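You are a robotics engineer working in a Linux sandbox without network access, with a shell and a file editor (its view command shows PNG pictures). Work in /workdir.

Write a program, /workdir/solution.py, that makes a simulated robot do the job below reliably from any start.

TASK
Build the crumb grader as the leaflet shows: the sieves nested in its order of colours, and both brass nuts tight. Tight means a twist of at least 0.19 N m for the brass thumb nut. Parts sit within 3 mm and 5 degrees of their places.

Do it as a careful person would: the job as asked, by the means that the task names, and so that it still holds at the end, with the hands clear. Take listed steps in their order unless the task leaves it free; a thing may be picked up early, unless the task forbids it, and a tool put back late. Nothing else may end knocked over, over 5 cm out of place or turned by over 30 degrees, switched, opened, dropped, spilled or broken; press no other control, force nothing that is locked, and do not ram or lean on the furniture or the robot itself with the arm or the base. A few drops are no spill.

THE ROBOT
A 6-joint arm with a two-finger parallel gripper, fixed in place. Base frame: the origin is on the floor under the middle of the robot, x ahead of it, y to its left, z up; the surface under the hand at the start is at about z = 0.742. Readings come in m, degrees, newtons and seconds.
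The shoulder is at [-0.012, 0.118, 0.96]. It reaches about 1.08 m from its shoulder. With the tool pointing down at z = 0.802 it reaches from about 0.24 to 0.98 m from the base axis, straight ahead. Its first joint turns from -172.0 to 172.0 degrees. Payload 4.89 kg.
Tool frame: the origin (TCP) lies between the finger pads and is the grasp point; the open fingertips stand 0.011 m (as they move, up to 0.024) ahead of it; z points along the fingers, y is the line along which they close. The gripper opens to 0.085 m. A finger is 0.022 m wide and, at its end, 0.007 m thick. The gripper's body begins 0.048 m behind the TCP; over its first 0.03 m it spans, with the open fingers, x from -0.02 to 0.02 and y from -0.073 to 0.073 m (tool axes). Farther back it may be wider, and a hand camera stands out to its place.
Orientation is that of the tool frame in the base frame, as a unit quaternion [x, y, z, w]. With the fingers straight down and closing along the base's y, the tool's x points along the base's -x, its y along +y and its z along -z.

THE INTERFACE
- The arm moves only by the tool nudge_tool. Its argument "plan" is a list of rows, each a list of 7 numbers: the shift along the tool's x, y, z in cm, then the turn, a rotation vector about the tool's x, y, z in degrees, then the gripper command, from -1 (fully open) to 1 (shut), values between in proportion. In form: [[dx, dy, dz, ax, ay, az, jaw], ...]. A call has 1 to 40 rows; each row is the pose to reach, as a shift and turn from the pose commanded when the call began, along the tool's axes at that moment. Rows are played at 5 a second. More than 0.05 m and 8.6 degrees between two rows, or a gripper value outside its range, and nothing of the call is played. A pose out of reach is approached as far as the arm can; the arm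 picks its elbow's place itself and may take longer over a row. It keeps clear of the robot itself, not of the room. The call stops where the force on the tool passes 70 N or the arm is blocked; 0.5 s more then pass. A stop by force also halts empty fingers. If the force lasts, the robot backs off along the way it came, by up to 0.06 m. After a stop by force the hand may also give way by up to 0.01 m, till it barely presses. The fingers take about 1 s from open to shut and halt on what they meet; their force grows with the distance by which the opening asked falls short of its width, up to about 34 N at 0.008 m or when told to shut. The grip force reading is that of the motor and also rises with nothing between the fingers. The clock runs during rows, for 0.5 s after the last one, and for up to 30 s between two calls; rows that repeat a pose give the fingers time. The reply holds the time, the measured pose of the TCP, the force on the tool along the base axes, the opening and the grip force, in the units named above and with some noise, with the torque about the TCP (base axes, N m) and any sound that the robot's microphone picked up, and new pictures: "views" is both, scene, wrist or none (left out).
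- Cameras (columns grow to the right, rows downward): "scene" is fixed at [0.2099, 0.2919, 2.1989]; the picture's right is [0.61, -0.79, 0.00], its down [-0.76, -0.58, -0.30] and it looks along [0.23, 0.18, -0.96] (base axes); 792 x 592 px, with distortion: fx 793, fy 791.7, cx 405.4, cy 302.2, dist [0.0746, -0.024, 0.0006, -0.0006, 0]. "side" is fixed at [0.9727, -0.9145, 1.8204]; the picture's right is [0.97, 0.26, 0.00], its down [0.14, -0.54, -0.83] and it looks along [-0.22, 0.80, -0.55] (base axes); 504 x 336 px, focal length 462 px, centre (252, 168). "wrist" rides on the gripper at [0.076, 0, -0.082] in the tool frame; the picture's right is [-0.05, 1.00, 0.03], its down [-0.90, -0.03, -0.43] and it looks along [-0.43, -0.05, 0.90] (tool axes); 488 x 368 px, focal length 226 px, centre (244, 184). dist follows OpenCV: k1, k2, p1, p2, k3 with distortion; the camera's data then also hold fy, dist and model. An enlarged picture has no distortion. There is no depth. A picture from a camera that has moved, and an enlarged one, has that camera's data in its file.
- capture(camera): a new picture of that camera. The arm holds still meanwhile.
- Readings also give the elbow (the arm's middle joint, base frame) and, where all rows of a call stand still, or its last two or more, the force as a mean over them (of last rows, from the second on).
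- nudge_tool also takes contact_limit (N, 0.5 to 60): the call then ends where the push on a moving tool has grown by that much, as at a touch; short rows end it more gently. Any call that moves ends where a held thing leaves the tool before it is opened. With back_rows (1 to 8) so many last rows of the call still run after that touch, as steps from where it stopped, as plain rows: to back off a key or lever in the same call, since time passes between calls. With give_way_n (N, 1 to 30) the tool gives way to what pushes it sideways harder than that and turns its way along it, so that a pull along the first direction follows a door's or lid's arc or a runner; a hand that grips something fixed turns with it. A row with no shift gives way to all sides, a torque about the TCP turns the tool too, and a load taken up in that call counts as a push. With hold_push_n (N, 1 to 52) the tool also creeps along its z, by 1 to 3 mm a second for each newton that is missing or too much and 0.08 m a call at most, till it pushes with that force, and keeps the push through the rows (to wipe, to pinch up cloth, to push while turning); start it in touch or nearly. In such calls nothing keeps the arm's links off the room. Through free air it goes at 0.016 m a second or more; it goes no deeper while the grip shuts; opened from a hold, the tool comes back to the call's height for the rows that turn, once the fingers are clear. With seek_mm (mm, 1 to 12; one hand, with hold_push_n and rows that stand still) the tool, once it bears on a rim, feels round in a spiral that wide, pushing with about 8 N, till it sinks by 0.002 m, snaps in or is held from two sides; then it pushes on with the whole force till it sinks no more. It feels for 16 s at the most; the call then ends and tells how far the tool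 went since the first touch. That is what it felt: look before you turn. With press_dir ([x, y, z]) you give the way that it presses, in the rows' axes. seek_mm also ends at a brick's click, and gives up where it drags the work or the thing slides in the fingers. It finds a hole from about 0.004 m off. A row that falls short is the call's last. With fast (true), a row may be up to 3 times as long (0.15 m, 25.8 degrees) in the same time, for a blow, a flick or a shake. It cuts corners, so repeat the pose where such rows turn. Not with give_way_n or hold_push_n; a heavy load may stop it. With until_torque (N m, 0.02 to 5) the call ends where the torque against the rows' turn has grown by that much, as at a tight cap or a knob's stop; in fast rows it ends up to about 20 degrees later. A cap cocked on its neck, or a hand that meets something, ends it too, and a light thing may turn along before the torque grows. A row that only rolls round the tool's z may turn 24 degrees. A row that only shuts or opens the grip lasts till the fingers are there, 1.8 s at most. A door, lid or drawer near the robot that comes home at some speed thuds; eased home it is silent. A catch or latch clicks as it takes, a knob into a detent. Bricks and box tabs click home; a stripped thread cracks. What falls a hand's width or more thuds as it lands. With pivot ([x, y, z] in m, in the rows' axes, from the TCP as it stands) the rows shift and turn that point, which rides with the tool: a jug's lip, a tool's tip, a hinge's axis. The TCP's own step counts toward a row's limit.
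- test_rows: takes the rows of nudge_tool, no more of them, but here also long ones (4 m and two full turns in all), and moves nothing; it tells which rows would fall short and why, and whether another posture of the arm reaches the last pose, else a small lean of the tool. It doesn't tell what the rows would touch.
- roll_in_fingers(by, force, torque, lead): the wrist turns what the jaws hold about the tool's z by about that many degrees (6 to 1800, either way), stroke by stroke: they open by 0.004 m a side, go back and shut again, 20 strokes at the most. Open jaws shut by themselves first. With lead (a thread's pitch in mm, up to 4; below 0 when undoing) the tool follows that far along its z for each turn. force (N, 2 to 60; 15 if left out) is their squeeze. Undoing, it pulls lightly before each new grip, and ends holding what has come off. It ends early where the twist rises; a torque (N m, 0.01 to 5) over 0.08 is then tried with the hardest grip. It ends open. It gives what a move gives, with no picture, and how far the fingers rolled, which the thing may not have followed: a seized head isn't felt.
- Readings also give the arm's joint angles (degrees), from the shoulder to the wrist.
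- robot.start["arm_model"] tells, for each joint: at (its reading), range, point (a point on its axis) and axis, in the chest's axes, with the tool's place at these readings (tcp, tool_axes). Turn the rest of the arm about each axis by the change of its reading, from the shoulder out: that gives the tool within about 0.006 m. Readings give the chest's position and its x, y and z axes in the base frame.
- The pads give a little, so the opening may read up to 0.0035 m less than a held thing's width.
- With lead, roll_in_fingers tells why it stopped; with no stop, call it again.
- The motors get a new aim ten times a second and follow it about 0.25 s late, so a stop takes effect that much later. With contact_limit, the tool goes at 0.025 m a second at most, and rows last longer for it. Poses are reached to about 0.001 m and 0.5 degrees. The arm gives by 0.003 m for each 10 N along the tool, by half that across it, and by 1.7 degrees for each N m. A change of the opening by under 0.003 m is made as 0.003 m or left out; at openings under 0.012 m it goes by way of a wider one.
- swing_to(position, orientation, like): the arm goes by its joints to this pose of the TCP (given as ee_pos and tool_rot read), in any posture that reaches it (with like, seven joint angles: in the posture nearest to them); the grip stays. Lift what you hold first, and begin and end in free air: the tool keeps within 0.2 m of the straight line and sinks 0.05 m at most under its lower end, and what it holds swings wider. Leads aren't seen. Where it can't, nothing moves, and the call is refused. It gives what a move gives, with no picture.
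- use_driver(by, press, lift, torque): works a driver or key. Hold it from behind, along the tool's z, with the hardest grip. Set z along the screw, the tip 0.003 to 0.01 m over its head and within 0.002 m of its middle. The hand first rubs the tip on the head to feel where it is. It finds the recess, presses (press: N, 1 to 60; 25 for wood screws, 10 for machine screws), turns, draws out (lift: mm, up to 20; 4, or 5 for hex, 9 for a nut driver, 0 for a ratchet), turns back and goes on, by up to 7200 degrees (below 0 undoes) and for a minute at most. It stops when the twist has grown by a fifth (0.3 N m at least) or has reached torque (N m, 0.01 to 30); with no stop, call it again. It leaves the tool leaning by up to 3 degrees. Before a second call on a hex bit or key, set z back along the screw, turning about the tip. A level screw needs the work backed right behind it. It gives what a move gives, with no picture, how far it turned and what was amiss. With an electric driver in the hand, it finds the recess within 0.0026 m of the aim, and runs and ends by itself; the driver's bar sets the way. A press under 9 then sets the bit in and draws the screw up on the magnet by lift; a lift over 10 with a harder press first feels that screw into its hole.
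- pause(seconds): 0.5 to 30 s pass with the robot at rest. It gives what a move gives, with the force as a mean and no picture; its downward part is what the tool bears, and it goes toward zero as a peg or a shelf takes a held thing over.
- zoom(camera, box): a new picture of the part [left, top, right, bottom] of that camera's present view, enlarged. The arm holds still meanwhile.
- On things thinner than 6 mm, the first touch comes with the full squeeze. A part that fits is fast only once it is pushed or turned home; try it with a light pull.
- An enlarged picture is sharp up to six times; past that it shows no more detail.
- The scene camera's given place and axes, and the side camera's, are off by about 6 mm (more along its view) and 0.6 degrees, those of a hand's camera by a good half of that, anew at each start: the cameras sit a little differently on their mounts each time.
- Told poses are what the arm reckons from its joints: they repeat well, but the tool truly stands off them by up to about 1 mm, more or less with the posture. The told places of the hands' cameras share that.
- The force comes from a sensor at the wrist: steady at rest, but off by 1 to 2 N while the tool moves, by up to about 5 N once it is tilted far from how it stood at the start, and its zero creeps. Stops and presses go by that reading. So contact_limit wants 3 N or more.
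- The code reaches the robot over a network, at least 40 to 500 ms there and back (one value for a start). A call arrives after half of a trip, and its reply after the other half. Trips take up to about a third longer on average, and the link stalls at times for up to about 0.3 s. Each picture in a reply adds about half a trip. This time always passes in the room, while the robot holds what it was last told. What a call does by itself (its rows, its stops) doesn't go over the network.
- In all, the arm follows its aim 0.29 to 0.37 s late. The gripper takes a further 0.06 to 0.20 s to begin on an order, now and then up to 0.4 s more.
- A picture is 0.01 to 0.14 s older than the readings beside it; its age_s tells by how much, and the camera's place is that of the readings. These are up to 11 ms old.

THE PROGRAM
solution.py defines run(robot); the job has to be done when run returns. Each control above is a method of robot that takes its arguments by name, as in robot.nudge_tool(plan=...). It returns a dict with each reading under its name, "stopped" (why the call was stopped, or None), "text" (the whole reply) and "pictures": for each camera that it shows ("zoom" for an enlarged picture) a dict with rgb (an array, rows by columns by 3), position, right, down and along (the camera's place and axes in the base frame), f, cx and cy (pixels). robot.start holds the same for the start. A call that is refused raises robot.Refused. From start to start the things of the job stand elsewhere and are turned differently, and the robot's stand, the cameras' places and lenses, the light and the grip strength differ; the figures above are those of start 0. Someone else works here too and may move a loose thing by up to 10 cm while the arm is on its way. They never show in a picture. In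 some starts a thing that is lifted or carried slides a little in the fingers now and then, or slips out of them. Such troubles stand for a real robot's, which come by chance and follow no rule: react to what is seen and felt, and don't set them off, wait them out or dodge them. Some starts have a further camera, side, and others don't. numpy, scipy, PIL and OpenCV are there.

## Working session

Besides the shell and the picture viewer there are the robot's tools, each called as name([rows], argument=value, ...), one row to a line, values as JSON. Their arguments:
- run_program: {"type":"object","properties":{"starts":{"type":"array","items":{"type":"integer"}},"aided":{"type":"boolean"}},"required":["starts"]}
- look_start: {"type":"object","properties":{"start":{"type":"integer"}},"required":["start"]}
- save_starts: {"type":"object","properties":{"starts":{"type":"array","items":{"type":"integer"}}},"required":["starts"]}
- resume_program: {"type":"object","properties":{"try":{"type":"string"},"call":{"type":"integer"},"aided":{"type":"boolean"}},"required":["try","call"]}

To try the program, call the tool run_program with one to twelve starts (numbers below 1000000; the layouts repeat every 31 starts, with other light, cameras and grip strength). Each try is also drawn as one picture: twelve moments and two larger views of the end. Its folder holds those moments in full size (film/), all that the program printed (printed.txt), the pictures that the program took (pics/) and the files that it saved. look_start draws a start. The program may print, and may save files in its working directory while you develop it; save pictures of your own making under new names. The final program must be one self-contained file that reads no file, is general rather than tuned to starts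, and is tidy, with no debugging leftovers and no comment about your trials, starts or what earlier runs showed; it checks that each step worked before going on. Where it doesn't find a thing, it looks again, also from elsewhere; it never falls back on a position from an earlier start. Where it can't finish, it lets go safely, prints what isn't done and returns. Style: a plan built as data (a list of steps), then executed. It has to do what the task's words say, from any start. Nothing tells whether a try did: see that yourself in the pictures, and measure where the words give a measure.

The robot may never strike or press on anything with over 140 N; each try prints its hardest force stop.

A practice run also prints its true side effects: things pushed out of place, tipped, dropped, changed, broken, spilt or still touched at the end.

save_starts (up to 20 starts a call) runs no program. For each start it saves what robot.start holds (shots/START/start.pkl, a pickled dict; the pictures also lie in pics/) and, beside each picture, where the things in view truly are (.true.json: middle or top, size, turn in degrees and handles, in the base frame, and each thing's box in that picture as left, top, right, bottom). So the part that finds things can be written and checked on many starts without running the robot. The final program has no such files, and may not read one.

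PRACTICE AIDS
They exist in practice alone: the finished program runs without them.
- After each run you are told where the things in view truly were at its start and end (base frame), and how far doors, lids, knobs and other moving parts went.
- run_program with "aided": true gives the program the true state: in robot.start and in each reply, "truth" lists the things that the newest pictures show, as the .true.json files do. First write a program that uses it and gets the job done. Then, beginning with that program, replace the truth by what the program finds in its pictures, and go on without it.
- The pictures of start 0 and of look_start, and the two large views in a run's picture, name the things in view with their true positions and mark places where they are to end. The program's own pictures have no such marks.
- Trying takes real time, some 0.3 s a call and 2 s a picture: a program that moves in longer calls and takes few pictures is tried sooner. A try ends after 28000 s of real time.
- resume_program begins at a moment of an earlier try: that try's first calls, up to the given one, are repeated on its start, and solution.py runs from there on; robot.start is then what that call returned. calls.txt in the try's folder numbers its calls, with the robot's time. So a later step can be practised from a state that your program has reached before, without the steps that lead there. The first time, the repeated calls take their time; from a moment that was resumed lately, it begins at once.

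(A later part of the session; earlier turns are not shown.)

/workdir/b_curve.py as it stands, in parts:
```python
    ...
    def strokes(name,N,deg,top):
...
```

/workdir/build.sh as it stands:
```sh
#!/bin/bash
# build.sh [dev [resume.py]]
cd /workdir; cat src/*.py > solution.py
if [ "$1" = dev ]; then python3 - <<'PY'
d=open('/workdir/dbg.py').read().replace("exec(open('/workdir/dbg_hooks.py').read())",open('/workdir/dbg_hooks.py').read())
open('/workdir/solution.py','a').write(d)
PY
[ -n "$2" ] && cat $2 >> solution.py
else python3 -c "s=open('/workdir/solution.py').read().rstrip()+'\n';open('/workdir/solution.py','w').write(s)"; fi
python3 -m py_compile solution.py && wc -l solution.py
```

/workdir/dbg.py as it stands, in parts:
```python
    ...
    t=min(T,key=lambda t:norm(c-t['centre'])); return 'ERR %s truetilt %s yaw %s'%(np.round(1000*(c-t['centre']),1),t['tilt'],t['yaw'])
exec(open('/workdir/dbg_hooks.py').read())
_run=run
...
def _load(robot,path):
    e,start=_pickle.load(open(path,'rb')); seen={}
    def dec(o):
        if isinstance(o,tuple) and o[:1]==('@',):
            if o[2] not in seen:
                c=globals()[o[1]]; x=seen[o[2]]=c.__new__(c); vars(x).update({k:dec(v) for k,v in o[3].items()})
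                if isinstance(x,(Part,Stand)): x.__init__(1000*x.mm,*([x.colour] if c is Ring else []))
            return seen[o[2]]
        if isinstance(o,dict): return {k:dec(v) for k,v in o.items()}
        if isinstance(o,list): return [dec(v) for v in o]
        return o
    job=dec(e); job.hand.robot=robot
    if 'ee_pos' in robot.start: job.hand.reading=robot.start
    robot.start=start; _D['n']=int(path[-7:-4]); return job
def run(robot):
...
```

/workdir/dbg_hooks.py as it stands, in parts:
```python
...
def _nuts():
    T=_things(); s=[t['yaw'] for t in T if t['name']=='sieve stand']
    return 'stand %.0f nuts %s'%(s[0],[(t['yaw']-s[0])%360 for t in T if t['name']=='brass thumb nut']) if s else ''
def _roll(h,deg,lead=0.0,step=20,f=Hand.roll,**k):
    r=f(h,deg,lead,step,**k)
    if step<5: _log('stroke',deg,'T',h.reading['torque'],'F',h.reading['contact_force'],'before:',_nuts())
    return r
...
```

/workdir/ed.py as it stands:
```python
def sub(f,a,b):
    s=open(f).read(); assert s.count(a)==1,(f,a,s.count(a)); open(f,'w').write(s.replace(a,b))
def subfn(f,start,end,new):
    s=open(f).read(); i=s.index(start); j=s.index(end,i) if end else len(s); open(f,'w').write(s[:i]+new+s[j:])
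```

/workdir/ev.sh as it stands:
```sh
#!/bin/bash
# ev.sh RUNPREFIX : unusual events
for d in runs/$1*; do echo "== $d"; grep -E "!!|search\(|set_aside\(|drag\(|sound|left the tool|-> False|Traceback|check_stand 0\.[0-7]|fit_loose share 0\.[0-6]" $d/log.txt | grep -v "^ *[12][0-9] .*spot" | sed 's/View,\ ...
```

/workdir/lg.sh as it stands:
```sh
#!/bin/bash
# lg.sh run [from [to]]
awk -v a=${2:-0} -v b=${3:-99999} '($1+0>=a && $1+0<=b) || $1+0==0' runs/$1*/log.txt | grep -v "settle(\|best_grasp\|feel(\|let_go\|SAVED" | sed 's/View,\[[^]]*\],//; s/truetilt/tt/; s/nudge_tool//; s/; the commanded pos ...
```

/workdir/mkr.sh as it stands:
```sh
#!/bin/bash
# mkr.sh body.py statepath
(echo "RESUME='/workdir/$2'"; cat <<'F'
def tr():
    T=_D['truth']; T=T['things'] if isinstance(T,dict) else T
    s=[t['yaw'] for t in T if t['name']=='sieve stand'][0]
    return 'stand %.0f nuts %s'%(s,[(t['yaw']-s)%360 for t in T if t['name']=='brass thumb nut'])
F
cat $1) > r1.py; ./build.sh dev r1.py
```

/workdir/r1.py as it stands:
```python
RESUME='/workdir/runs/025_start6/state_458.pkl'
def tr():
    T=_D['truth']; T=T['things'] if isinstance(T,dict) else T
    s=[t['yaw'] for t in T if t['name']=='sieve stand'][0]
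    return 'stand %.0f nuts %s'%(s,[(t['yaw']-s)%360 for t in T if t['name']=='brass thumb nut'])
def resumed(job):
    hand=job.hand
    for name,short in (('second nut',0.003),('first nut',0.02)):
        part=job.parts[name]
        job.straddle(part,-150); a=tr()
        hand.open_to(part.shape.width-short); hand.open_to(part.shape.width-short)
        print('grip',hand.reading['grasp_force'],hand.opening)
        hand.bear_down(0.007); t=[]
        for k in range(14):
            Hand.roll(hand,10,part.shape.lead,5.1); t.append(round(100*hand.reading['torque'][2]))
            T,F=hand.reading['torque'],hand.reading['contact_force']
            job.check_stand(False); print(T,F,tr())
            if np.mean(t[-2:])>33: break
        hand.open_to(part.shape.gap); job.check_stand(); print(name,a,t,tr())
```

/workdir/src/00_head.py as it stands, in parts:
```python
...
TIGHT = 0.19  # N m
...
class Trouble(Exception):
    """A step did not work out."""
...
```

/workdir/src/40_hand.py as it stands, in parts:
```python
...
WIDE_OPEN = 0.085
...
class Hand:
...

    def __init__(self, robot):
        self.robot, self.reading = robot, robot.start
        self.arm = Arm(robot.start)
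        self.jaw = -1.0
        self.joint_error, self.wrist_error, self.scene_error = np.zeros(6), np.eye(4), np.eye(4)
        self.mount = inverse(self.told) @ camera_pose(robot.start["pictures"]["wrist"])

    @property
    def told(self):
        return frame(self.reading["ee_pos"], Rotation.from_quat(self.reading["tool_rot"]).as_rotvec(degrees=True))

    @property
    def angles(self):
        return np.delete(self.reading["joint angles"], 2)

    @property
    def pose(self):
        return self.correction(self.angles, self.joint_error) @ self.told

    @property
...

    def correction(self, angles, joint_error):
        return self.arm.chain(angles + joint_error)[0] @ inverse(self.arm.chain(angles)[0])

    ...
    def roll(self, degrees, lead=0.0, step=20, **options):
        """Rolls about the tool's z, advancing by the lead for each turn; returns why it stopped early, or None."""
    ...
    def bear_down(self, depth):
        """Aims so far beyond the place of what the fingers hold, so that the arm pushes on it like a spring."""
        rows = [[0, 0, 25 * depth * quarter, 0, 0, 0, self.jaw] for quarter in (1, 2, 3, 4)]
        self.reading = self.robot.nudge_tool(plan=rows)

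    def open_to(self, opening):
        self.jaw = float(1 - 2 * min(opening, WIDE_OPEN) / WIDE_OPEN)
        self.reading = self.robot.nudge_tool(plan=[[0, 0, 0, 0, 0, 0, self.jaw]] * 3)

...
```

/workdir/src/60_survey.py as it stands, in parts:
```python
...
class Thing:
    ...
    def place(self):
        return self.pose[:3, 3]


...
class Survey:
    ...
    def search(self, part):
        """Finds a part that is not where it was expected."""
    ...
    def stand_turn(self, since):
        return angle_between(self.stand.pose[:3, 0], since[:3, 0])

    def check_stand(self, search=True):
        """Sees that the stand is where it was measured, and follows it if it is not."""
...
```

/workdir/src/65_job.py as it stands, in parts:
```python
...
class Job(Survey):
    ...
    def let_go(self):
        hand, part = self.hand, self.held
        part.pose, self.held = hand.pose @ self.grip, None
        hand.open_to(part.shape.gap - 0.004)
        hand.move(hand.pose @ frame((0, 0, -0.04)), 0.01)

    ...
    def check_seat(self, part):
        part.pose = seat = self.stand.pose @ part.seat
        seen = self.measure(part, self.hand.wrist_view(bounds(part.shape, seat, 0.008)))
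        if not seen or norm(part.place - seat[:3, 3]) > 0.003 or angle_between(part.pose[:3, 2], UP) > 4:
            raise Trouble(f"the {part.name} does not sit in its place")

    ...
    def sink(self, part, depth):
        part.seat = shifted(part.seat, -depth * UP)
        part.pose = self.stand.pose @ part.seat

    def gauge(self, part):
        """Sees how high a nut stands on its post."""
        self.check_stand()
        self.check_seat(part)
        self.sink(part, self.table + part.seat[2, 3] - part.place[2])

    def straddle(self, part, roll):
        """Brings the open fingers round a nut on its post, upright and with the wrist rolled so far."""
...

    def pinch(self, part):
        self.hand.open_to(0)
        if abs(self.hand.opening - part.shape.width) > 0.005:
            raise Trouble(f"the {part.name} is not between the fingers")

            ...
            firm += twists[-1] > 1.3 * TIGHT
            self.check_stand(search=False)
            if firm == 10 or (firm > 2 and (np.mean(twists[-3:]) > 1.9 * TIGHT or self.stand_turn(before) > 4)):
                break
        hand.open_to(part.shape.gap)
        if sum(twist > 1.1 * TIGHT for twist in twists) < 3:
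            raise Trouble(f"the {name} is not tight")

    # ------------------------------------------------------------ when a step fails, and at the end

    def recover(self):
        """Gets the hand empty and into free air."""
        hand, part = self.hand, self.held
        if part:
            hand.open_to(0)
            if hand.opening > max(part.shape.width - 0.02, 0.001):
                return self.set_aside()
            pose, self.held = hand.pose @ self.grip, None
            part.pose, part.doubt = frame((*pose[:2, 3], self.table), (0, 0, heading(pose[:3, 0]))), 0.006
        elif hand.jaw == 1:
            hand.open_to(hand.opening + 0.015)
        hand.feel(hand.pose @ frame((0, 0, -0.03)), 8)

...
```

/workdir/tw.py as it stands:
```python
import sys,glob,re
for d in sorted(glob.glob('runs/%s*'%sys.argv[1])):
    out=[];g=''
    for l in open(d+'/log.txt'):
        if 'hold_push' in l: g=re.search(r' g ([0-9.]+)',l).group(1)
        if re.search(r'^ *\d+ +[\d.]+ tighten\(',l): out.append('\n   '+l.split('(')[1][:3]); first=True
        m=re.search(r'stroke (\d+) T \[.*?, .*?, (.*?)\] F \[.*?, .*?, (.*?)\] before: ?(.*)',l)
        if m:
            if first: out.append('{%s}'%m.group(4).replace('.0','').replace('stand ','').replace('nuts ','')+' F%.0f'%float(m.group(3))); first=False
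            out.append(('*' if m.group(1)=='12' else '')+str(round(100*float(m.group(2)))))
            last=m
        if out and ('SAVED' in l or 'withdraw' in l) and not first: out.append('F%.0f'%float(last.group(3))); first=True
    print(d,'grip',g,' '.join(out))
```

```bash
cd /workdir && cat runs/036*/printed.txt
```

```text
grip 19.1 0.026
[0.02, -0.02, 0.17] [-2.4, -0.3, 14.3] stand 82 nuts [7.0, 305.0]
[0.08, 0.25, 0.21] [-2.0, -0.4, 15.8] stand 82 nuts [7.0, 295.0]
[0.04, 0.12, 0.21] [-1.9, -0.1, 14.8] stand 82 nuts [7.0, 285.0]
[0.08, 0.23, 0.27] [-1.6, -0.2, 14.8] stand 82 nuts [7.0, 276.0]
[0.05, 0.25, 0.3] [-1.4, -0.4, 15.2] stand 82 nuts [7.0, 266.0]
[0.08, 0.1, 0.28] [-2.4, -0.1, 15.3] stand 82 nuts [7.0, 256.0]
[0.0, 0.15, 0.3] [-1.8, -0.5, 15.4] stand 82 nuts [7.0, 246.0]
[-0.03, 0.13, 0.34] [-2.1, 0.0, 15.7] stand 82 nuts [7.0, 236.0]
[-0.04, 0.06, 0.39] [-2.6, -0.3, 15.1] stand 82 nuts [7.0, 227.0]
second nut stand 82 nuts [7.0, 315.0] [17, 21, 21, 27, 30, 28, 30, 34, 39] stand 82 nuts [7.0, 227.0]
grip 65.6 0.0268
[-0.07, 0.15, 0.28] [-1.5, -0.4, 13.6] stand 81 nuts [358.0, 227.0]
[-0.3, 0.24, 0.31] [3.8, 1.5, 12.1] stand 81 nuts [348.0, 227.0]
[0.32, -0.49, 0.34] [-1.7, -2.0, 14.4] stand 81 nuts [338.0, 227.0]
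[-0.26, 0.17, 0.3] [4.7, -0.4, 10.9] stand 80 nuts [330.0, 227.0]
[0.05, -0.68, 0.36] [0.8, 0.9, 11.6] stand 80 nuts [320.0, 227.0]
[0.04, -0.91, 0.32] [1.0, 1.1, 9.5] stand 79 nuts [311.0, 227.0]
first nut stand 82 nuts [7.0, 227.0] [28, 31, 34, 30, 36, 32] stand 79 nuts [311.0, 227.0]
```

```bash
cd /workdir; python3 - <<'E'
from ed import *
f='src/65_job.py'
subfn(f,"    def pinch(self, part):","    # ------------------------------------------------------------ when a step fails",'''    def pinch(self, part, force):
        """Shuts the fingers on a nut step by step till they press with the force, or as hard as they can."""
        hand, width = self.hand, part.shape.width
        for opening in (width - 0.003, width - 0.0062, 0):
            if opening < hand.asked and hand.reading["grasp_force"] < force:
                hand.open_to(opening)
        if abs(hand.opening - width) > 0.005:
            raise Trouble(f"the {part.name} is not between the fingers")

    def run_down(self, name, height):
        """Turns a nut down to a height on its post, or till it is snug on the bar."""
        hand, part, bar = self.hand, self.parts[name], self.parts["clamp bar"]
        lead, stopped = part.shape.lead, None
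        for _ in range(16):
            self.straddle(part, -150)
            self.gauge(part)
            left = (part.seat[2, 3] - height) / lead * 360
            if left < 90 or (stopped and part.place[2] < bar.place[2] + bar.shape.height + 0.0015):
                return
            self.pinch(part, 15)
            stopped = hand.roll(min(left, 300), lead, 20 if left > 900 else 10, until_torque=0.1)
            self.sink(part, lead * (hand.angles[5] + 150) / 360)
            hand.open_to(part.shape.gap)
        raise Trouble(f"the {name} does not go down its post")

    def tighten(self, name):
        """Turns a snug nut in short strokes till the wrist feels well over the twist asked for at their ends.

        The stand is loose: the hand bears down on it meanwhile, and stops where it is seen to turn along.
        A hard grip shakes it, so the grip grows only while the twist stays short.
        """
        hand, part = self.hand, self.parts[name]
        self.straddle(part, -150)
        idle, before, twists = hand.reading["torque"][2], self.stand.pose, [0.0]
        self.pinch(part, 15)
        hand.bear_down(0.007)
        for force in [15] * 12 + [30] * 8 + [60] * 8:
            self.pinch(part, force)
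            hand.roll(10, part.shape.lead, 6)
            twists.append(hand.reading["torque"][2] - idle)
            self.check_stand(search=False)
            if min(twists[-2:]) > 1.8 * TIGHT or self.stand_turn(before) > 4 or self.stand_turn(self.home) > 18:
                break
        hand.open_to(part.shape.gap)
        if max(twists) < 1.25 * TIGHT:
            raise Trouble(f"the {name} is not tight")

''')
sub(f,"elif hand.jaw == 1:","elif hand.asked < hand.opening - 0.001:")
f='src/40_hand.py'
sub(f,"        self.jaw = -1.0\n","        self.asked = WIDE_OPEN\n")
sub(f,'''        self.jaw = float(1 - 2 * min(opening, WIDE_OPEN) / WIDE_OPEN)
''','''        self.asked = min(opening, WIDE_OPEN)
''')
sub(f,'''    def correction(self''','''    @property
    def jaw(self):
        return float(1 - 2 * self.asked / WIDE_OPEN)

    def correction(self''')
sub('dbg_hooks.py',"if step<5:","if step<7:")
sub('dbg_hooks.py',"'before:',_nuts())","'g',h.reading['grasp_force'],'before:',_nuts())")
sub('dbg.py',"job.hand.robot=robot\n","job.hand.robot=robot\n    if 'jaw' in vars(job.hand): job.hand.asked=(1-vars(job.hand).pop('jaw'))*0.085/2\n")
sub('tw.py',r"(.*?)\] before: ?(.*)',l)",r"(.*?)\] g .*before: ?(.*)',l)")
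sub('tw.py',"            last=m","            last=m; gg=float(re.search(r' g ([0-9.]+)',l).group(1))\n            if abs(gg-globals().get('g0',0))>4: out.append('(g%.0f)'%gg); g0=gg")
E
./build.sh dev
```

```text
1887 solution.py
```

run_program(starts=[14,15,16,17,18,19], aided=true)

```text
start 14: the program ran to its end; ended at 975 s after 499 calls; force stops 0; side effects: none; picture: runs/037_start14/film.png
truly, at the start (base frame, m): sieve stand middle [0.538, 0.411, 0.826], turned -31.0 degrees; bottom pan middle [0.247, 0.657, 0.761], turned -128.0 degrees; blue sieve middle [0.769, 0.059, 0.761], turned 108.0 degrees; green sieve middle [0.868, 0.224, 0.761], turned -25.0 degrees; yellow sieve middle [0.637, 0.225, 0.761], turned 149.0 degrees; red sieve middle [0.347, 0.492, 0.761], turned -35.0 degrees; sieve lid middle [0.268, 0.819, 0.761], turned -42.0 degrees; clamp bar middle [0.476, 0.825, 0.751], turned -162.0 degrees; brass thumb nut middle [0.616, 0.114, 0.755], turned -95.0 degrees; brass thumb nut middle [0.975, 0.158, 0.755], turned -70.0 degrees
truly, at the end (base frame, m): sieve stand middle [0.538, 0.411, 0.826], turned -31.0 degrees; bottom pan middle [0.537, 0.411, 0.778], turned 151.0 degrees; blue sieve middle [0.537, 0.411, 0.801], turned 107.0 degrees; green sieve middle [0.538, 0.411, 0.824], turned -7.0 degrees; yellow sieve middle [0.538, 0.411, 0.847], turned 157.0 degrees; red sieve middle [0.537, 0.411, 0.871], turned -58.0 degrees; sieve lid middle [0.537, 0.411, 0.894], turned -74.0 degrees; clamp bar middle [0.537, 0.411, 0.893], turned 149.0 degrees; brass thumb nut middle [0.595, 0.376, 0.907], turned 103.0 degrees; brass thumb nut middle [0.48, 0.446, 0.907], turned 164.0 degrees
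The grader is built and both nuts are tight.

start 15: the program ran to its end; ended at 896 s after 507 calls; force stops 0; side effects: none; picture: runs/037_start15/film.png
truly, at the start (base frame, m): sieve stand middle [0.541, 0.56, 0.824], turned -158.0 degrees; bottom pan middle [0.97, 0.392, 0.76], turned 178.0 degrees; blue sieve middle [0.336, 0.508, 0.76], turned 128.0 degrees; green sieve middle [0.378, 0.965, 0.76], turned 72.0 degrees; yellow sieve middle [0.771, 0.276, 0.76], turned 33.0 degrees; red sieve middle [0.311, 0.675, 0.76], turned 57.0 degrees; sieve lid middle [0.572, 0.361, 0.76], turned -137.0 degrees; clamp bar middle [0.409, 0.843, 0.75], turned -157.0 degrees; brass thumb nut middle [0.853, 0.449, 0.754], turned -40.0 degrees; brass thumb nut middle [0.656, 0.487, 0.754], turned -116.0 degrees
truly, at the end (base frame, m): sieve stand middle [0.541, 0.56, 0.824], turned -158.0 degrees; bottom pan middle [0.541, 0.56, 0.777], turned -109.0 degrees; blue sieve middle [0.542, 0.56, 0.8], turned 121.0 degrees; green sieve middle [0.541, 0.56, 0.822], turned 104.0 degrees; yellow sieve middle [0.541, 0.56, 0.845], turned 66.0 degrees; red sieve middle [0.541, 0.56, 0.868], turned 40.0 degrees; sieve lid middle [0.541, 0.56, 0.891], turned -125.0 degrees; clamp bar middle [0.54, 0.56, 0.89], turned -158.0 degrees; brass thumb nut middle [0.602, 0.585, 0.904], turned -54.0 degrees; brass thumb nut middle [0.479, 0.535, 0.904], turned -130.0 degrees
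The grader is built and both nuts are tight.

start 16: the program ran to its end; ended at 937 s after 457 calls; force stops 0; side effects: none; picture: runs/037_start16/film.png
truly, at the start (base frame, m): sieve stand middle [0.584, 0.409, 0.818], turned -132.0 degrees; bottom pan middle [0.679, 0.205, 0.751], turned 95.0 degrees; blue sieve middle [0.89, -0.088, 0.751], turned 148.0 degrees; green sieve middle [0.964, 0.191, 0.751], turned -86.0 degrees; yellow sieve middle [0.475, 0.535, 0.751], turned 41.0 degrees; red sieve middle [0.354, 0.82, 0.751], turned -2.0 degrees; sieve lid middle [0.467, 0.693, 0.751], turned 31.0 degrees; clamp bar middle [0.326, 0.505, 0.74], turned -88.0 degrees; brass thumb nut middle [0.783, 0.164, 0.745], turned 152.0 degrees; brass thumb nut middle [0.793, 0.116, 0.745], turned 40.0 degrees
truly, at the end (base frame, m): sieve stand middle [0.584, 0.409, 0.818], turned -132.0 degrees; bottom pan middle [0.583, 0.41, 0.769], turned 146.0 degrees; blue sieve middle [0.584, 0.409, 0.793], turned -154.0 degrees; green sieve middle [0.583, 0.409, 0.816], turned -48.0 degrees; yellow sieve middle [0.584, 0.409, 0.84], turned 29.0 degrees; red sieve middle [0.584, 0.409, 0.864], turned -35.0 degrees; sieve lid middle [0.583, 0.409, 0.888], turned 13.0 degrees; clamp bar middle [0.584, 0.409, 0.887], turned -132.0 degrees; brass thumb nut middle [0.537, 0.357, 0.902], turned 113.0 degrees; brass thumb nut middle [0.63, 0.46, 0.902], turned -19.0 degrees
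seat the clamp bar: the clamp bar did not go into its seat
The grader is built and both nuts are tight.

start 17: the program ran to its end; ended at 1139 s after 495 calls; force stops 0; side effects: none; picture: runs/037_start17/film.png
truly, at the start (base frame, m): sieve stand middle [0.436, 0.498, 0.814], turned -30.0 degrees; bottom pan middle [0.673, 0.374, 0.747], turned 6.0 degrees; blue sieve middle [0.142, 0.833, 0.747], turned -16.0 degrees; green sieve middle [0.414, 0.695, 0.747], turned 48.0 degrees; yellow sieve middle [0.99, 0.243, 0.747], turned -148.0 degrees; red sieve middle [0.212, 0.545, 0.747], turned 65.0 degrees; sieve lid middle [0.812, 0.209, 0.748], turned -61.0 degrees; clamp bar middle [0.392, 0.931, 0.737], turned -176.0 degrees; brass thumb nut middle [0.79, 0.427, 0.741], turned -36.0 degrees; brass thumb nut middle [0.768, 0.496, 0.741], turned 0.0 degrees
truly, at the end (base frame, m): sieve stand middle [0.436, 0.498, 0.814], turned -30.0 degrees; bottom pan middle [0.436, 0.497, 0.765], turned -23.0 degrees; blue sieve middle [0.436, 0.498, 0.789], turned -119.0 degrees; green sieve middle [0.436, 0.498, 0.812], turned 28.0 degrees; yellow sieve middle [0.437, 0.498, 0.836], turned -58.0 degrees; red sieve middle [0.436, 0.498, 0.859], turned 34.0 degrees; sieve lid middle [0.436, 0.497, 0.884], turned -30.0 degrees; clamp bar middle [0.436, 0.498, 0.883], turned 150.0 degrees; brass thumb nut middle [0.376, 0.532, 0.897], turned -76.0 degrees; brass thumb nut middle [0.496, 0.463, 0.897], turned -15.0 degrees
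seat the lid: the lid is not in the fingers as it should be
The grader is built and both nuts are tight.

start 18: the program ran to its end; ended at 995 s after 488 calls; force stops 0; side effects: none; picture: runs/037_start18/film.png
truly, at the start (base frame, m): sieve stand middle [0.413, 0.504, 0.828], turned 132.0 degrees; bottom pan middle [0.579, 0.429, 0.761], turned 143.0 degrees; blue sieve middle [0.764, 0.179, 0.761], turned 100.0 degrees; green sieve middle [0.356, 0.73, 0.761], turned 141.0 degrees; yellow sieve middle [0.194, 0.828, 0.761], turned -167.0 degrees; red sieve middle [0.539, 0.308, 0.761], turned 153.0 degrees; sieve lid middle [0.112, 0.578, 0.761], turned 25.0 degrees; clamp bar middle [0.315, 0.927, 0.75], turned -36.0 degrees; brass thumb nut middle [0.766, 0.508, 0.755], turned -53.0 degrees; brass thumb nut middle [0.636, 0.544, 0.755], turned 119.0 degrees
truly, at the end (base frame, m): sieve stand middle [0.413, 0.503, 0.828], turned 132.0 degrees; bottom pan middle [0.414, 0.503, 0.778], turned -126.0 degrees; blue sieve middle [0.413, 0.503, 0.802], turned -178.0 degrees; green sieve middle [0.414, 0.504, 0.826], turned 163.0 degrees; yellow sieve middle [0.413, 0.504, 0.85], turned -166.0 degrees; red sieve middle [0.414, 0.503, 0.874], turned 155.0 degrees; sieve lid middle [0.414, 0.503, 0.899], turned 6.0 degrees; clamp bar middle [0.414, 0.504, 0.898], turned -49.0 degrees; brass thumb nut middle [0.46, 0.451, 0.912], turned 132.0 degrees; brass thumb nut middle [0.367, 0.556, 0.912], turned 104.0 degrees
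seat the clamp bar: the clamp bar did not go into its seat
The grader is built and both nuts are tight.

start 19: the program ran to its end; ended at 911 s after 479 calls; force stops 0; side effects: none; picture: runs/037_start19/film.png
truly, at the start (base frame, m): sieve stand middle [0.386, 0.456, 0.826], turned 137.0 degrees; bottom pan middle [0.569, 0.412, 0.76], turned -25.0 degrees; blue sieve middle [0.217, 0.596, 0.76], turned 66.0 degrees; green sieve middle [0.537, 0.253, 0.76], turned -21.0 degrees; yellow sieve middle [0.47, 0.574, 0.76], turned -101.0 degrees; red sieve middle [0.06, 0.649, 0.76], turned -146.0 degrees; sieve lid middle [0.835, 0.228, 0.76], turned 37.0 degrees; clamp bar middle [0.37, 0.84, 0.75], turned 42.0 degrees; brass thumb nut middle [0.653, 0.514, 0.754], turned 103.0 degrees; brass thumb nut middle [0.922, 0.502, 0.754], turned -146.0 degrees; grader leaflet middle [0.636, 0.699, 0.882], turned -38.0 degrees
truly, at the end (base frame, m): sieve stand middle [0.386, 0.456, 0.826], turned 137.0 degrees; bottom pan middle [0.386, 0.456, 0.777], turned -88.0 degrees; blue sieve middle [0.386, 0.457, 0.801], turned 13.0 degrees; green sieve middle [0.386, 0.457, 0.824], turned -24.0 degrees; yellow sieve middle [0.387, 0.457, 0.847], turned -134.0 degrees; red sieve middle [0.387, 0.456, 0.871], turned 161.0 degrees; sieve lid middle [0.385, 0.456, 0.895], turned 74.0 degrees; clamp bar middle [0.386, 0.456, 0.894], turned -43.0 degrees; brass thumb nut middle [0.435, 0.409, 0.908], turned 63.0 degrees; brass thumb nut middle [0.336, 0.502, 0.908], turned -166.0 degrees
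The grader is built and both nuts are tight.
```

```bash
cd /workdir; python3 tw.py 037; ./ev.sh 037
```

```text
runs/037_start14 grip 76.8 
   sec {-31 [283, 222]} F14 3 (g28) 4 5 5 7 10 9 14 14 21 16 17 27 (g46) 29 33 37 F8 
   fir {-31 [150, 221]} F13 26 (g25) 32 34 36 F10 
   sec {-31 [149, 195]} F16 20 (g20) 38 44 F14
runs/037_start15 grip 70.7 
   sec {-158 [150, 143]} F8 7 10 14 16 20 23 25 23 14 5 21 17 28 (g40) 8 22 36 38 F1 
   fir {-158 [150, 46]} F8 20 (g22) 11 13 24 13 1 28 16 8 25 17 6 30 (g39) 37 28 45 43 F0 
   sec {-158 [104, 46]} F8 4 (g20) 21 18 6 22 (g15) 17 (g19) 7 22 18 2 23 19 19 (g40) 33 50 55 F0
runs/037_start16 grip 85.7 
   sec {-132 [318, 127]} F16 13 (g30) 16 23 21 32 40 43 F15 
   fir {-132 [259, 118]} F14 58 54 F13 
   sec {-132 [254, 113]} F15 56 (g24) 53 F16
runs/037_start17 grip 92.7 
   sec {-30 [358, 109]} F16 8 (g32) 13 15 20 21 25 32 37 39 F14 
   fir {-30 [351, 30]} F16 19 27 34 38 44 F16 
   sec {-30 [314, 30]} F13 27 29 48 53 F11
runs/037_start18 grip 86.8 
   sec {132 [65, 351]} F13 11 (g19) 18 21 13 22 32 29 23 8 30 25 9 42 (g47) 47 F-0 
   fir {132 [19, 342]} F14 36 42 F14 
   sec {132 [10, 332]} F20 45 53 F20
runs/037_start19 grip 82.2 
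   sec {137 [21, 87]} F9 7 (g18) 13 18 19 23 29 26 16 8 28 23 14 27 (g42) 37 38 F0 
   fir {137 [303, 87]} F9 7 (g22) 20 (g18) 26 21 (g23) 5 24 (g16) 21 (g21) 14 20 (g16) 23 14 (g20) 22 36 (g45) 39 F0 
   sec {137 [295, 57]} F16 47 51 F17
== runs/037_start14
 195 422.0 check_stand 0.76 [0.5 -0.0 0.0|yaw0.1 tilt0.0]
 212 457.3 set_aside()
== runs/037_start15
 450 830.8 check_stand 0.78 [-0.1 0.0 0.0|yaw0.1 tilt0.0]
 474 862.1 check_stand 0.77 [-0.1 -0.3 0.0|yaw0.0 tilt0.0]
== runs/037_start16
 191 409.3 !! put() the clamp bar did not go into its seat
 191 409.3 !! stack(clamp bar,[0.0 0.0 146.7|yaw0.0 tilt0.0]) the clamp bar did not go into its seat
 192 410.8 set_aside()
== runs/037_start17
 155 400.5 !! measure_grip() the lid is not in the fingers as it should be
 157 405.2 !! take(lid) the lid is not in the fingers as it should be
 157 405.2 !! stack(lid,[0.0 0.0 136.1|yaw0.0 tilt0.0]) the lid is not in the fingers as it should be
 161 412.7 spot(lid,0.0250,0.0010) -> False [811.5 208.3 731.8|yaw0.0 tilt0.0]
 161 412.7 search(lid)
 186 471.5 drag(clamp bar,[391.3 929.7 761.9|yaw40.0 tilt28.0],[-0.0778 -0.0778 0. ])
== runs/037_start18
 175 383.0 drag(clamp bar,[313.9 925.8 775.4|yaw20.0 tilt28.0],[-0.0566 -0.0566 0. ])
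 201 455.1 !! put() the clamp bar did not go into its seat
 201 455.1 !! stack(clamp bar,[0.0 0.0 147.8|yaw0.0 tilt0.0]) the clamp bar did not go into its seat
 202 456.6 set_aside()
 375 828.0 check_stand 0.79 [0.9 -0.5 0.0|yaw-0.5 tilt0.0]
== runs/037_start19
 203 444.1 set_aside()
```

```bash
cd /workdir && python3 - <<'E'
from ed import *
f='src/65_job.py'
sub(f,'''        for force in [15] * 12 + [30] * 8 + [60] * 8:
            self.pinch(part, force)
''','''        for stroke in range(28):
            self.pinch(part, 80 * max(twists) + stroke)
''')
sub(f,"A hard grip shakes it, so the grip grows only while the twist stays short.","A hard grip shakes it, so the grip grows only with the twist and the number of strokes.")
E
./lg.sh 037_start16 172 225; echo; ./lg.sh 037_start18 185 203; ls -l --time-style=full-iso runs/037*/log.txt runs/036*/log.txt runs/035*/log.txt | awk '{print $7,$9}'
```

```text
 175 375.1 . {'contact_limit': 5} z759.7 F [0.5, -0.2, 0.5] T [0.04, 0.08, 0.04] op56.0 g 0.0 
 179 380.3 fit_loose share 0.99
 179 380.3 measure_grip() -> None grip[-0.5 0.1 25.1|yaw179.8 tilt0.2] op37.5 ERR [ 0.6 0.2 -0.1] tt 0 yaw -88.0
 180 383.0 put()
 182 386.5 fit_loose share 0.99
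 182 386.5 measure_grip() -> None grip[-0.5 0.2 25.3|yaw179.8 tilt0.2] op37.5 ERR [ 0.6 -0.5 -1.1] tt 0 yaw -113.0
 183 393.2 . {'contact_limit': 6} z955.5 F [-0.3, 0.1, -1.1] T [-0.04, -0.06, 0.02] op37.5 g 85.7 mean force: [-0.07, 0.05, -0.92]
 185 397.3 . {'contact_limit': 6} z941.0 F [0.1, 0.1, -0.3] T [0.0, 0.02, 0.04] op37.5 g 85.9 mean force: [0.13, 0.07, -0.45]
 186 397.3 fit_loose share 0.98
 186 397.3 measure_grip() -> None grip[-0.7 -0.2 25.2|yaw179.8 tilt0.3] op37.5 ERR [-0.3 -0.5 -1. ] tt 0 yaw -132.0
 187 397.3 check_stand 1.00 [-0.3 0.0 0.0|yaw0.0 tilt0.0]
 188 399.9 . {'contact_limit': 6} z932.6 F [0.3, 0.1, -0.9] T [-0.01, 0.04, 0.01] op37.5 g 86.0 mean force: [0.28, 0.12, -0.93]
 190 406.4 . {'contact_limit': 4} z911.5 F [0.5, 0.4, 0.9] T [-0.09, 0.08, 0.03] op37.5 g 85.4 stopped in row 21: the force on the tool changed by as much as was asked; the commanded pose now lies on 
 191 409.3 !! put() the clamp bar did not go into its seat
 191 409.3 !! stack(clamp bar,[0.0 0.0 146.7|yaw0.0 tilt0.0]) the clamp bar did not go into its seat
 191 409.3 recover()
 192 410.8 set_aside()
 193 419.8 . {'contact_limit': 6} z865.9 F [0.4, -0.2, -0.9] T [0.05, 0.03, 0.01] op37.5 g 86.1 mean force: [0.27, -0.16, -0.86]
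 195 422.1 fit_loose share 0.99
 195 422.1 measure_grip() -> None grip[-0.5 -0.2 25.4|yaw179.8 tilt0.3] op37.5 ERR [-0.1 0. -1. ] tt 0 yaw -132.0
 196 425.6 . {'contact_limit': 4} z769.1 F [-0.1, -0.1, -0.7] T [0.02, -0.01, 0.02] op37.5 g 85.7 
 197 428.4 . {'contact_limit': 3} z759.9 F [0.4, 0.3, 0.3] T [-0.06, 0.08, 0.02] op37.5 g 85.4 stopped in row 10: the force on the tool changed by as much as was asked; the commanded pose now lies on 
 199 432.4 stack(clamp bar,[0.0 0.0 146.7|yaw0.0 tilt0.0])
 199 432.4 take(clamp bar)
 202 436.4 spot(clamp bar,0.0250,0.0010) -> True [442.2 556.4 735.3|yaw47.7 tilt0.0]ERR [0.2 0.4 0.3] tt 0 yaw -132.0
 206 445.4 . {'contact_limit': 5} z760.3 F [0.3, 0.1, 0.1] T [-0.01, 0.04, 0.01] op56.3 g 0.0 
 210 450.6 fit_loose share 0.98
 210 450.6 measure_grip() -> None grip[-0.2 -0.2 25.9|yaw-180.0 tilt0.3] op37.5 ERR [-0.2 -0.3 -0.2] tt 0 yaw -132.0
 211 453.3 put()
 213 455.5 fit_loose share 0.98
 213 455.5 measure_grip() -> None grip[-0.2 -0.0 27.4|yaw-179.9 tilt0.5] op37.5 ERR [ 0.2 -0.3 -0.3] tt 1 yaw -132.0
 215 465.1 . {'contact_limit': 6} z954.0 F [0.1, 0.0, -0.8] T [0.03, 0.0, 0.01] op37.5 g 85.4 mean force: [0.25, -0.17, -0.91]
 217 469.2 . {'contact_limit': 6} z943.7 F [-0.2, -0.2, -0.8] T [0.03, -0.03, 0.03] op37.5 g 85.7 mean force: [-0.05, -0.07, -0.86]
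 218 469.2 fit_loose share 0.96
 218 469.2 measure_grip() -> None grip[-0.3 -0.2 27.4|yaw-179.9 tilt0.8] op37.5 ERR [-0. -0.3 -0.5] tt 0 yaw -132.0
 219 469.2 check_stand 0.99 [-0.1 -0.0 0.0|yaw0.0 tilt0.0]
 220 471.8 . {'contact_limit': 6} z934.7 F [-0.1, 0.0, -0.6] T [0.02, -0.01, 0.01] op37.5 g 85.2 mean force: [0.02, 0.02, -0.66]
 222 479.1 . {'contact_limit': 4} z908.9 F [0.0, -0.2, 0.8] T [0.05, -0.03, 0.03] op37.5 g 85.3 stopped in row 25: the force on the tool changed by as much as was asked; the commanded pose now lies on
 225 483.2 fit_loose share 0.97
 225 483.2 measure(clamp bar,View) -> True in stand [0.2 -0.5 -0.2|yaw0.1 tilt0.3] ERR [ 0.3 -0. -0.2] tt 0 yaw -132.0
 225 483.2 start_nut(first nut,[69.4 0.0 163.6|yaw0.0 tilt0.0])
 225 483.2 take(first nut)

 188 422.3 . {'contact_limit': 5} z770.2 F [-0.4, 0.6, -0.4] T [-0.09, -0.06, 0.01] op56.0 g 0.0 
 191 426.0 fit_loose share 0.81
 191 426.0 measure_grip() -> None grip[-0.7 -0.5 25.6|yaw-180.0 tilt0.8] op38.0 ERR [ 0.1 0.6 -0.2] tt 0 yaw -35.0
 192 428.6 put()
 194 432.7 fit_loose share 0.88
 194 432.7 measure_grip() -> None grip[-0.3 -0.3 25.2|yaw-179.9 tilt0.2] op38.0 ERR [-0.3 0.2 -0.2] tt 1 yaw -47.0
 195 443.0 . {'contact_limit': 6} z953.1 F [-0.4, 0.8, -1.0] T [-0.12, -0.05, 0.0] op38.0 g 86.9 mean force: [-0.34, 0.82, -1.13]
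 196 443.0 fit_loose share 0.94
 196 443.0 measure_grip() -> None grip[-0.4 -0.0 25.4|yaw-179.9 tilt0.8] op38.0 ERR [ 0.3 -0.1 -0.3] tt 1 yaw -48.0
 197 443.0 check_stand 1.00 [-0.4 -0.0 0.0|yaw-0.0 tilt0.0]
 198 445.6 . {'contact_limit': 6} z944.8 F [-0.2, 0.4, -0.5] T [-0.07, -0.04, 0.02] op38.0 g 86.7 mean force: [-0.25, 0.63, -0.59]
 200 452.3 . {'contact_limit': 4} z922.1 F [-1.0, 0.6, -0.3] T [-0.11, -0.16, 0.01] op38.0 g 86.7 stopped in row 22: the force on the tool changed by as much as was asked; the commanded pose now lies 
 201 455.1 !! put() the clamp bar did not go into its seat
 201 455.1 !! stack(clamp bar,[0.0 0.0 147.8|yaw0.0 tilt0.0]) the clamp bar did not go into its seat
 201 455.1 recover()
 202 456.6 set_aside()
 203 467.9 . {'contact_limit': 6} z894.1 F [-1.0, 0.7, -0.1] T [-0.09, -0.16, 0.0] op38.0 g 87.4 mean force: [-0.91, 0.61, -0.43]
20:09:18.531095464 runs/035_start6/log.txt
20:13:31.627524402 runs/036_start6/log.txt
20:39:01.835170681 runs/037_start14/log.txt
20:39:19.635171431 runs/037_start15/log.txt
20:36:31.459164338 runs/037_start16/log.txt
20:40:12.739173671 runs/037_start17/log.txt
20:39:47.303172598 runs/037_start18/log.txt
20:38:00.927168112 runs/037_start19/log.txt
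```

```bash
cd /workdir && ./lg.sh 037_start17 146 166; ./lg.sh 037_start14 200 214 | cut -c1-150;  ./lg.sh 037_start19 195 204 | cut -c1-150; cp runs/037_start16/state_191.pkl runs/037_start16/state_190.pkl; cat > b_x.py <<'E'
def resumed(job):
    p=job.held; job.let_go(); job.check_seat(p)
E
./mkr.sh b_x.py runs/037_start16/state_190.pkl
```

```text
 146 377.6 fit_loose share 0.93
 146 377.6 measure(red sieve,View) -> True in stand [0.1 0.2 -0.1|yaw-0.0 tilt0.4] ERR [-0.7 -0.4 -0.8] tt 0 yaw 34.0
 146 377.6 stack(lid,[0.0 0.0 136.1|yaw0.0 tilt0.0])
 146 377.6 take(lid)
 149 386.3 spot(lid,0.0250,0.0010) -> True [811.5 208.3 731.8|yaw0.0 tilt0.0]ERR [-0.5 -0.7 -0.4] tt 0 yaw -61.0
 153 396.5 . {'contact_limit': 5} z770.0 F [0.1, 0.0, 0.8] T [-0.04, 0.02, 0.01] op39.7 g 0.1 
 155 400.5 !! measure_grip() the lid is not in the fingers as it should be
 157 405.2 !! take(lid) the lid is not in the fingers as it should be
 157 405.2 !! stack(lid,[0.0 0.0 136.1|yaw0.0 tilt0.0]) the lid is not in the fingers as it should be
 157 405.2 recover()
 158 408.1 . {'contact_limit': 8} z840.4 F [0.2, 0.2, 0.1] T [-0.04, 0.03, -0.04] op35.9 g 0.1 
 158 408.1 stack(lid,[0.0 0.0 136.1|yaw0.0 tilt0.0])
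 158 408.1 take(lid)
 161 412.7 spot(lid,0.0250,0.0010) -> False [811.5 208.3 731.8|yaw0.0 tilt0.0]
 161 412.7 search(lid)
 162 412.7 spot(lid,0.2000,0.0030) -> True [843.5 302.2 731.8|yaw-0.0 tilt0.0]ERR [-0.5 -0.8 -0.4] tt 0 yaw -59.0
 164 416.7 spot(lid,0.0250,0.0010) -> True [843.8 302.3 731.8|yaw-0.0 tilt0.0]ERR [-0.2 -0.7 -0.4] tt 0 yaw -59.0
 201 435.5 fit_loose share 0.98
 201 435.5 measure(clamp bar,View) -> True in stand [-0.3 -0.3 -0.1|yaw0.1 tilt0.2] ERR [-0.2 -0.3 -0.8] tt 0 yaw 149.0
 201 435.5 start_nut(first nut,[67.5 0.0 159.0|yaw0.0 tilt0.0])
 201 435.5 take(first nut)
 204 442.5 spot(first nut,0.0250,0.0010) -> True [974.7 157.4 745.9|yaw0.0 tilt0.0]ERR [-0.3 -0.6 0. ] tt 0 yaw -70.0
 208 451.2 . {'contact_limit': 5} z775.8 F [0.1, 0.2, 0.2] T [-0.02, 0.02, 0.0] op42.5 g 0.0 
 211 454.9 fit_loose share 0.92
 211 454.9 measure_grip() -> None grip[2.0 -0.0 31.0|yaw-104.7 tilt8.5] op26.5 ERR [-0.1 -0.6 -0.1] tt 1 yaw -70.0
 212 457.3 put()
 212 457.3 set_aside()
 214 459.5 fit_loose share 0.91
 214 459.5 measure_grip() -> None grip[2.0 0.0 31.0|yaw-104.7 tilt8.4] op26.5 ERR [-0.7 -0.7 -0.1] tt 1 yaw -70.0
 195 429.8 spot(first nut,0.0250,0.0010) -> True [921.9 501.9 744.5|yaw0.0 tilt0.0]ERR [-0.1 -0.1 -0.3] tt 0 yaw -146.0
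 199 438.2 . {'contact_limit': 5} z774.6 F [-0.6, -0.2, -1.4] T [0.07, -0.12, -0.01] op42.9 g 0.0 
 202 441.7 fit_loose share 0.87
 202 441.7 measure_grip() -> None grip[4.6 -0.0 31.4|yaw-118.4 tilt22.0] op27.0 ERR [ 0.2 0.2 -0.8] tt 0 yaw -146.0
 203 444.1 put()
 203 444.1 set_aside()
1894 solution.py
```

resume_program(try="runs/037_start16", call=190, aided=true)

```text
start 16: the program ran to its end; ended at 411 s after 3 calls; force stops 0; side effects: none; picture: runs/038_start16/film.png
truly, at the start (base frame, m): sieve stand middle [0.584, 0.409, 0.818], turned -132.0 degrees; bottom pan middle [0.679, 0.205, 0.751], turned 95.0 degrees; blue sieve middle [0.89, -0.088, 0.751], turned 148.0 degrees; green sieve middle [0.964, 0.191, 0.751], turned -86.0 degrees; yellow sieve middle [0.475, 0.535, 0.751], turned 41.0 degrees; red sieve middle [0.354, 0.82, 0.751], turned -2.0 degrees; sieve lid middle [0.467, 0.693, 0.751], turned 31.0 degrees; clamp bar middle [0.326, 0.505, 0.74], turned -88.0 degrees; brass thumb nut middle [0.783, 0.164, 0.745], turned 152.0 degrees; brass thumb nut middle [0.793, 0.116, 0.745], turned 40.0 degrees
truly, at the end (base frame, m): sieve stand middle [0.584, 0.409, 0.818], turned -132.0 degrees; bottom pan middle [0.584, 0.41, 0.769], turned 146.0 degrees; blue sieve middle [0.584, 0.409, 0.793], turned -154.0 degrees; green sieve middle [0.584, 0.409, 0.816], turned -48.0 degrees; yellow sieve middle [0.584, 0.409, 0.84], turned 29.0 degrees; red sieve middle [0.584, 0.41, 0.864], turned -35.0 degrees; sieve lid middle [0.584, 0.41, 0.888], turned 13.0 degrees; clamp bar middle [0.584, 0.409, 0.887], turned -132.0 degrees; brass thumb nut middle [0.783, 0.164, 0.745], turned 152.0 degrees; brass thumb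 nut middle [0.793, 0.116, 0.745], turned 40.0 degrees; grader leaflet middle [0.825, 0.492, 0.878], turned -50.0 degrees
```

```bash
cd /workdir; ./lg.sh 038
```

```text
 193 410.4 fit_loose share 0.99
 193 410.4 measure(clamp bar,View) -> True in stand [-0.5 -0.6 -0.5|yaw0.2 tilt0.1] ERR [-0. -0.6 -0.5] tt 0 yaw -132.0
 193 410.4 END cpu 1
```

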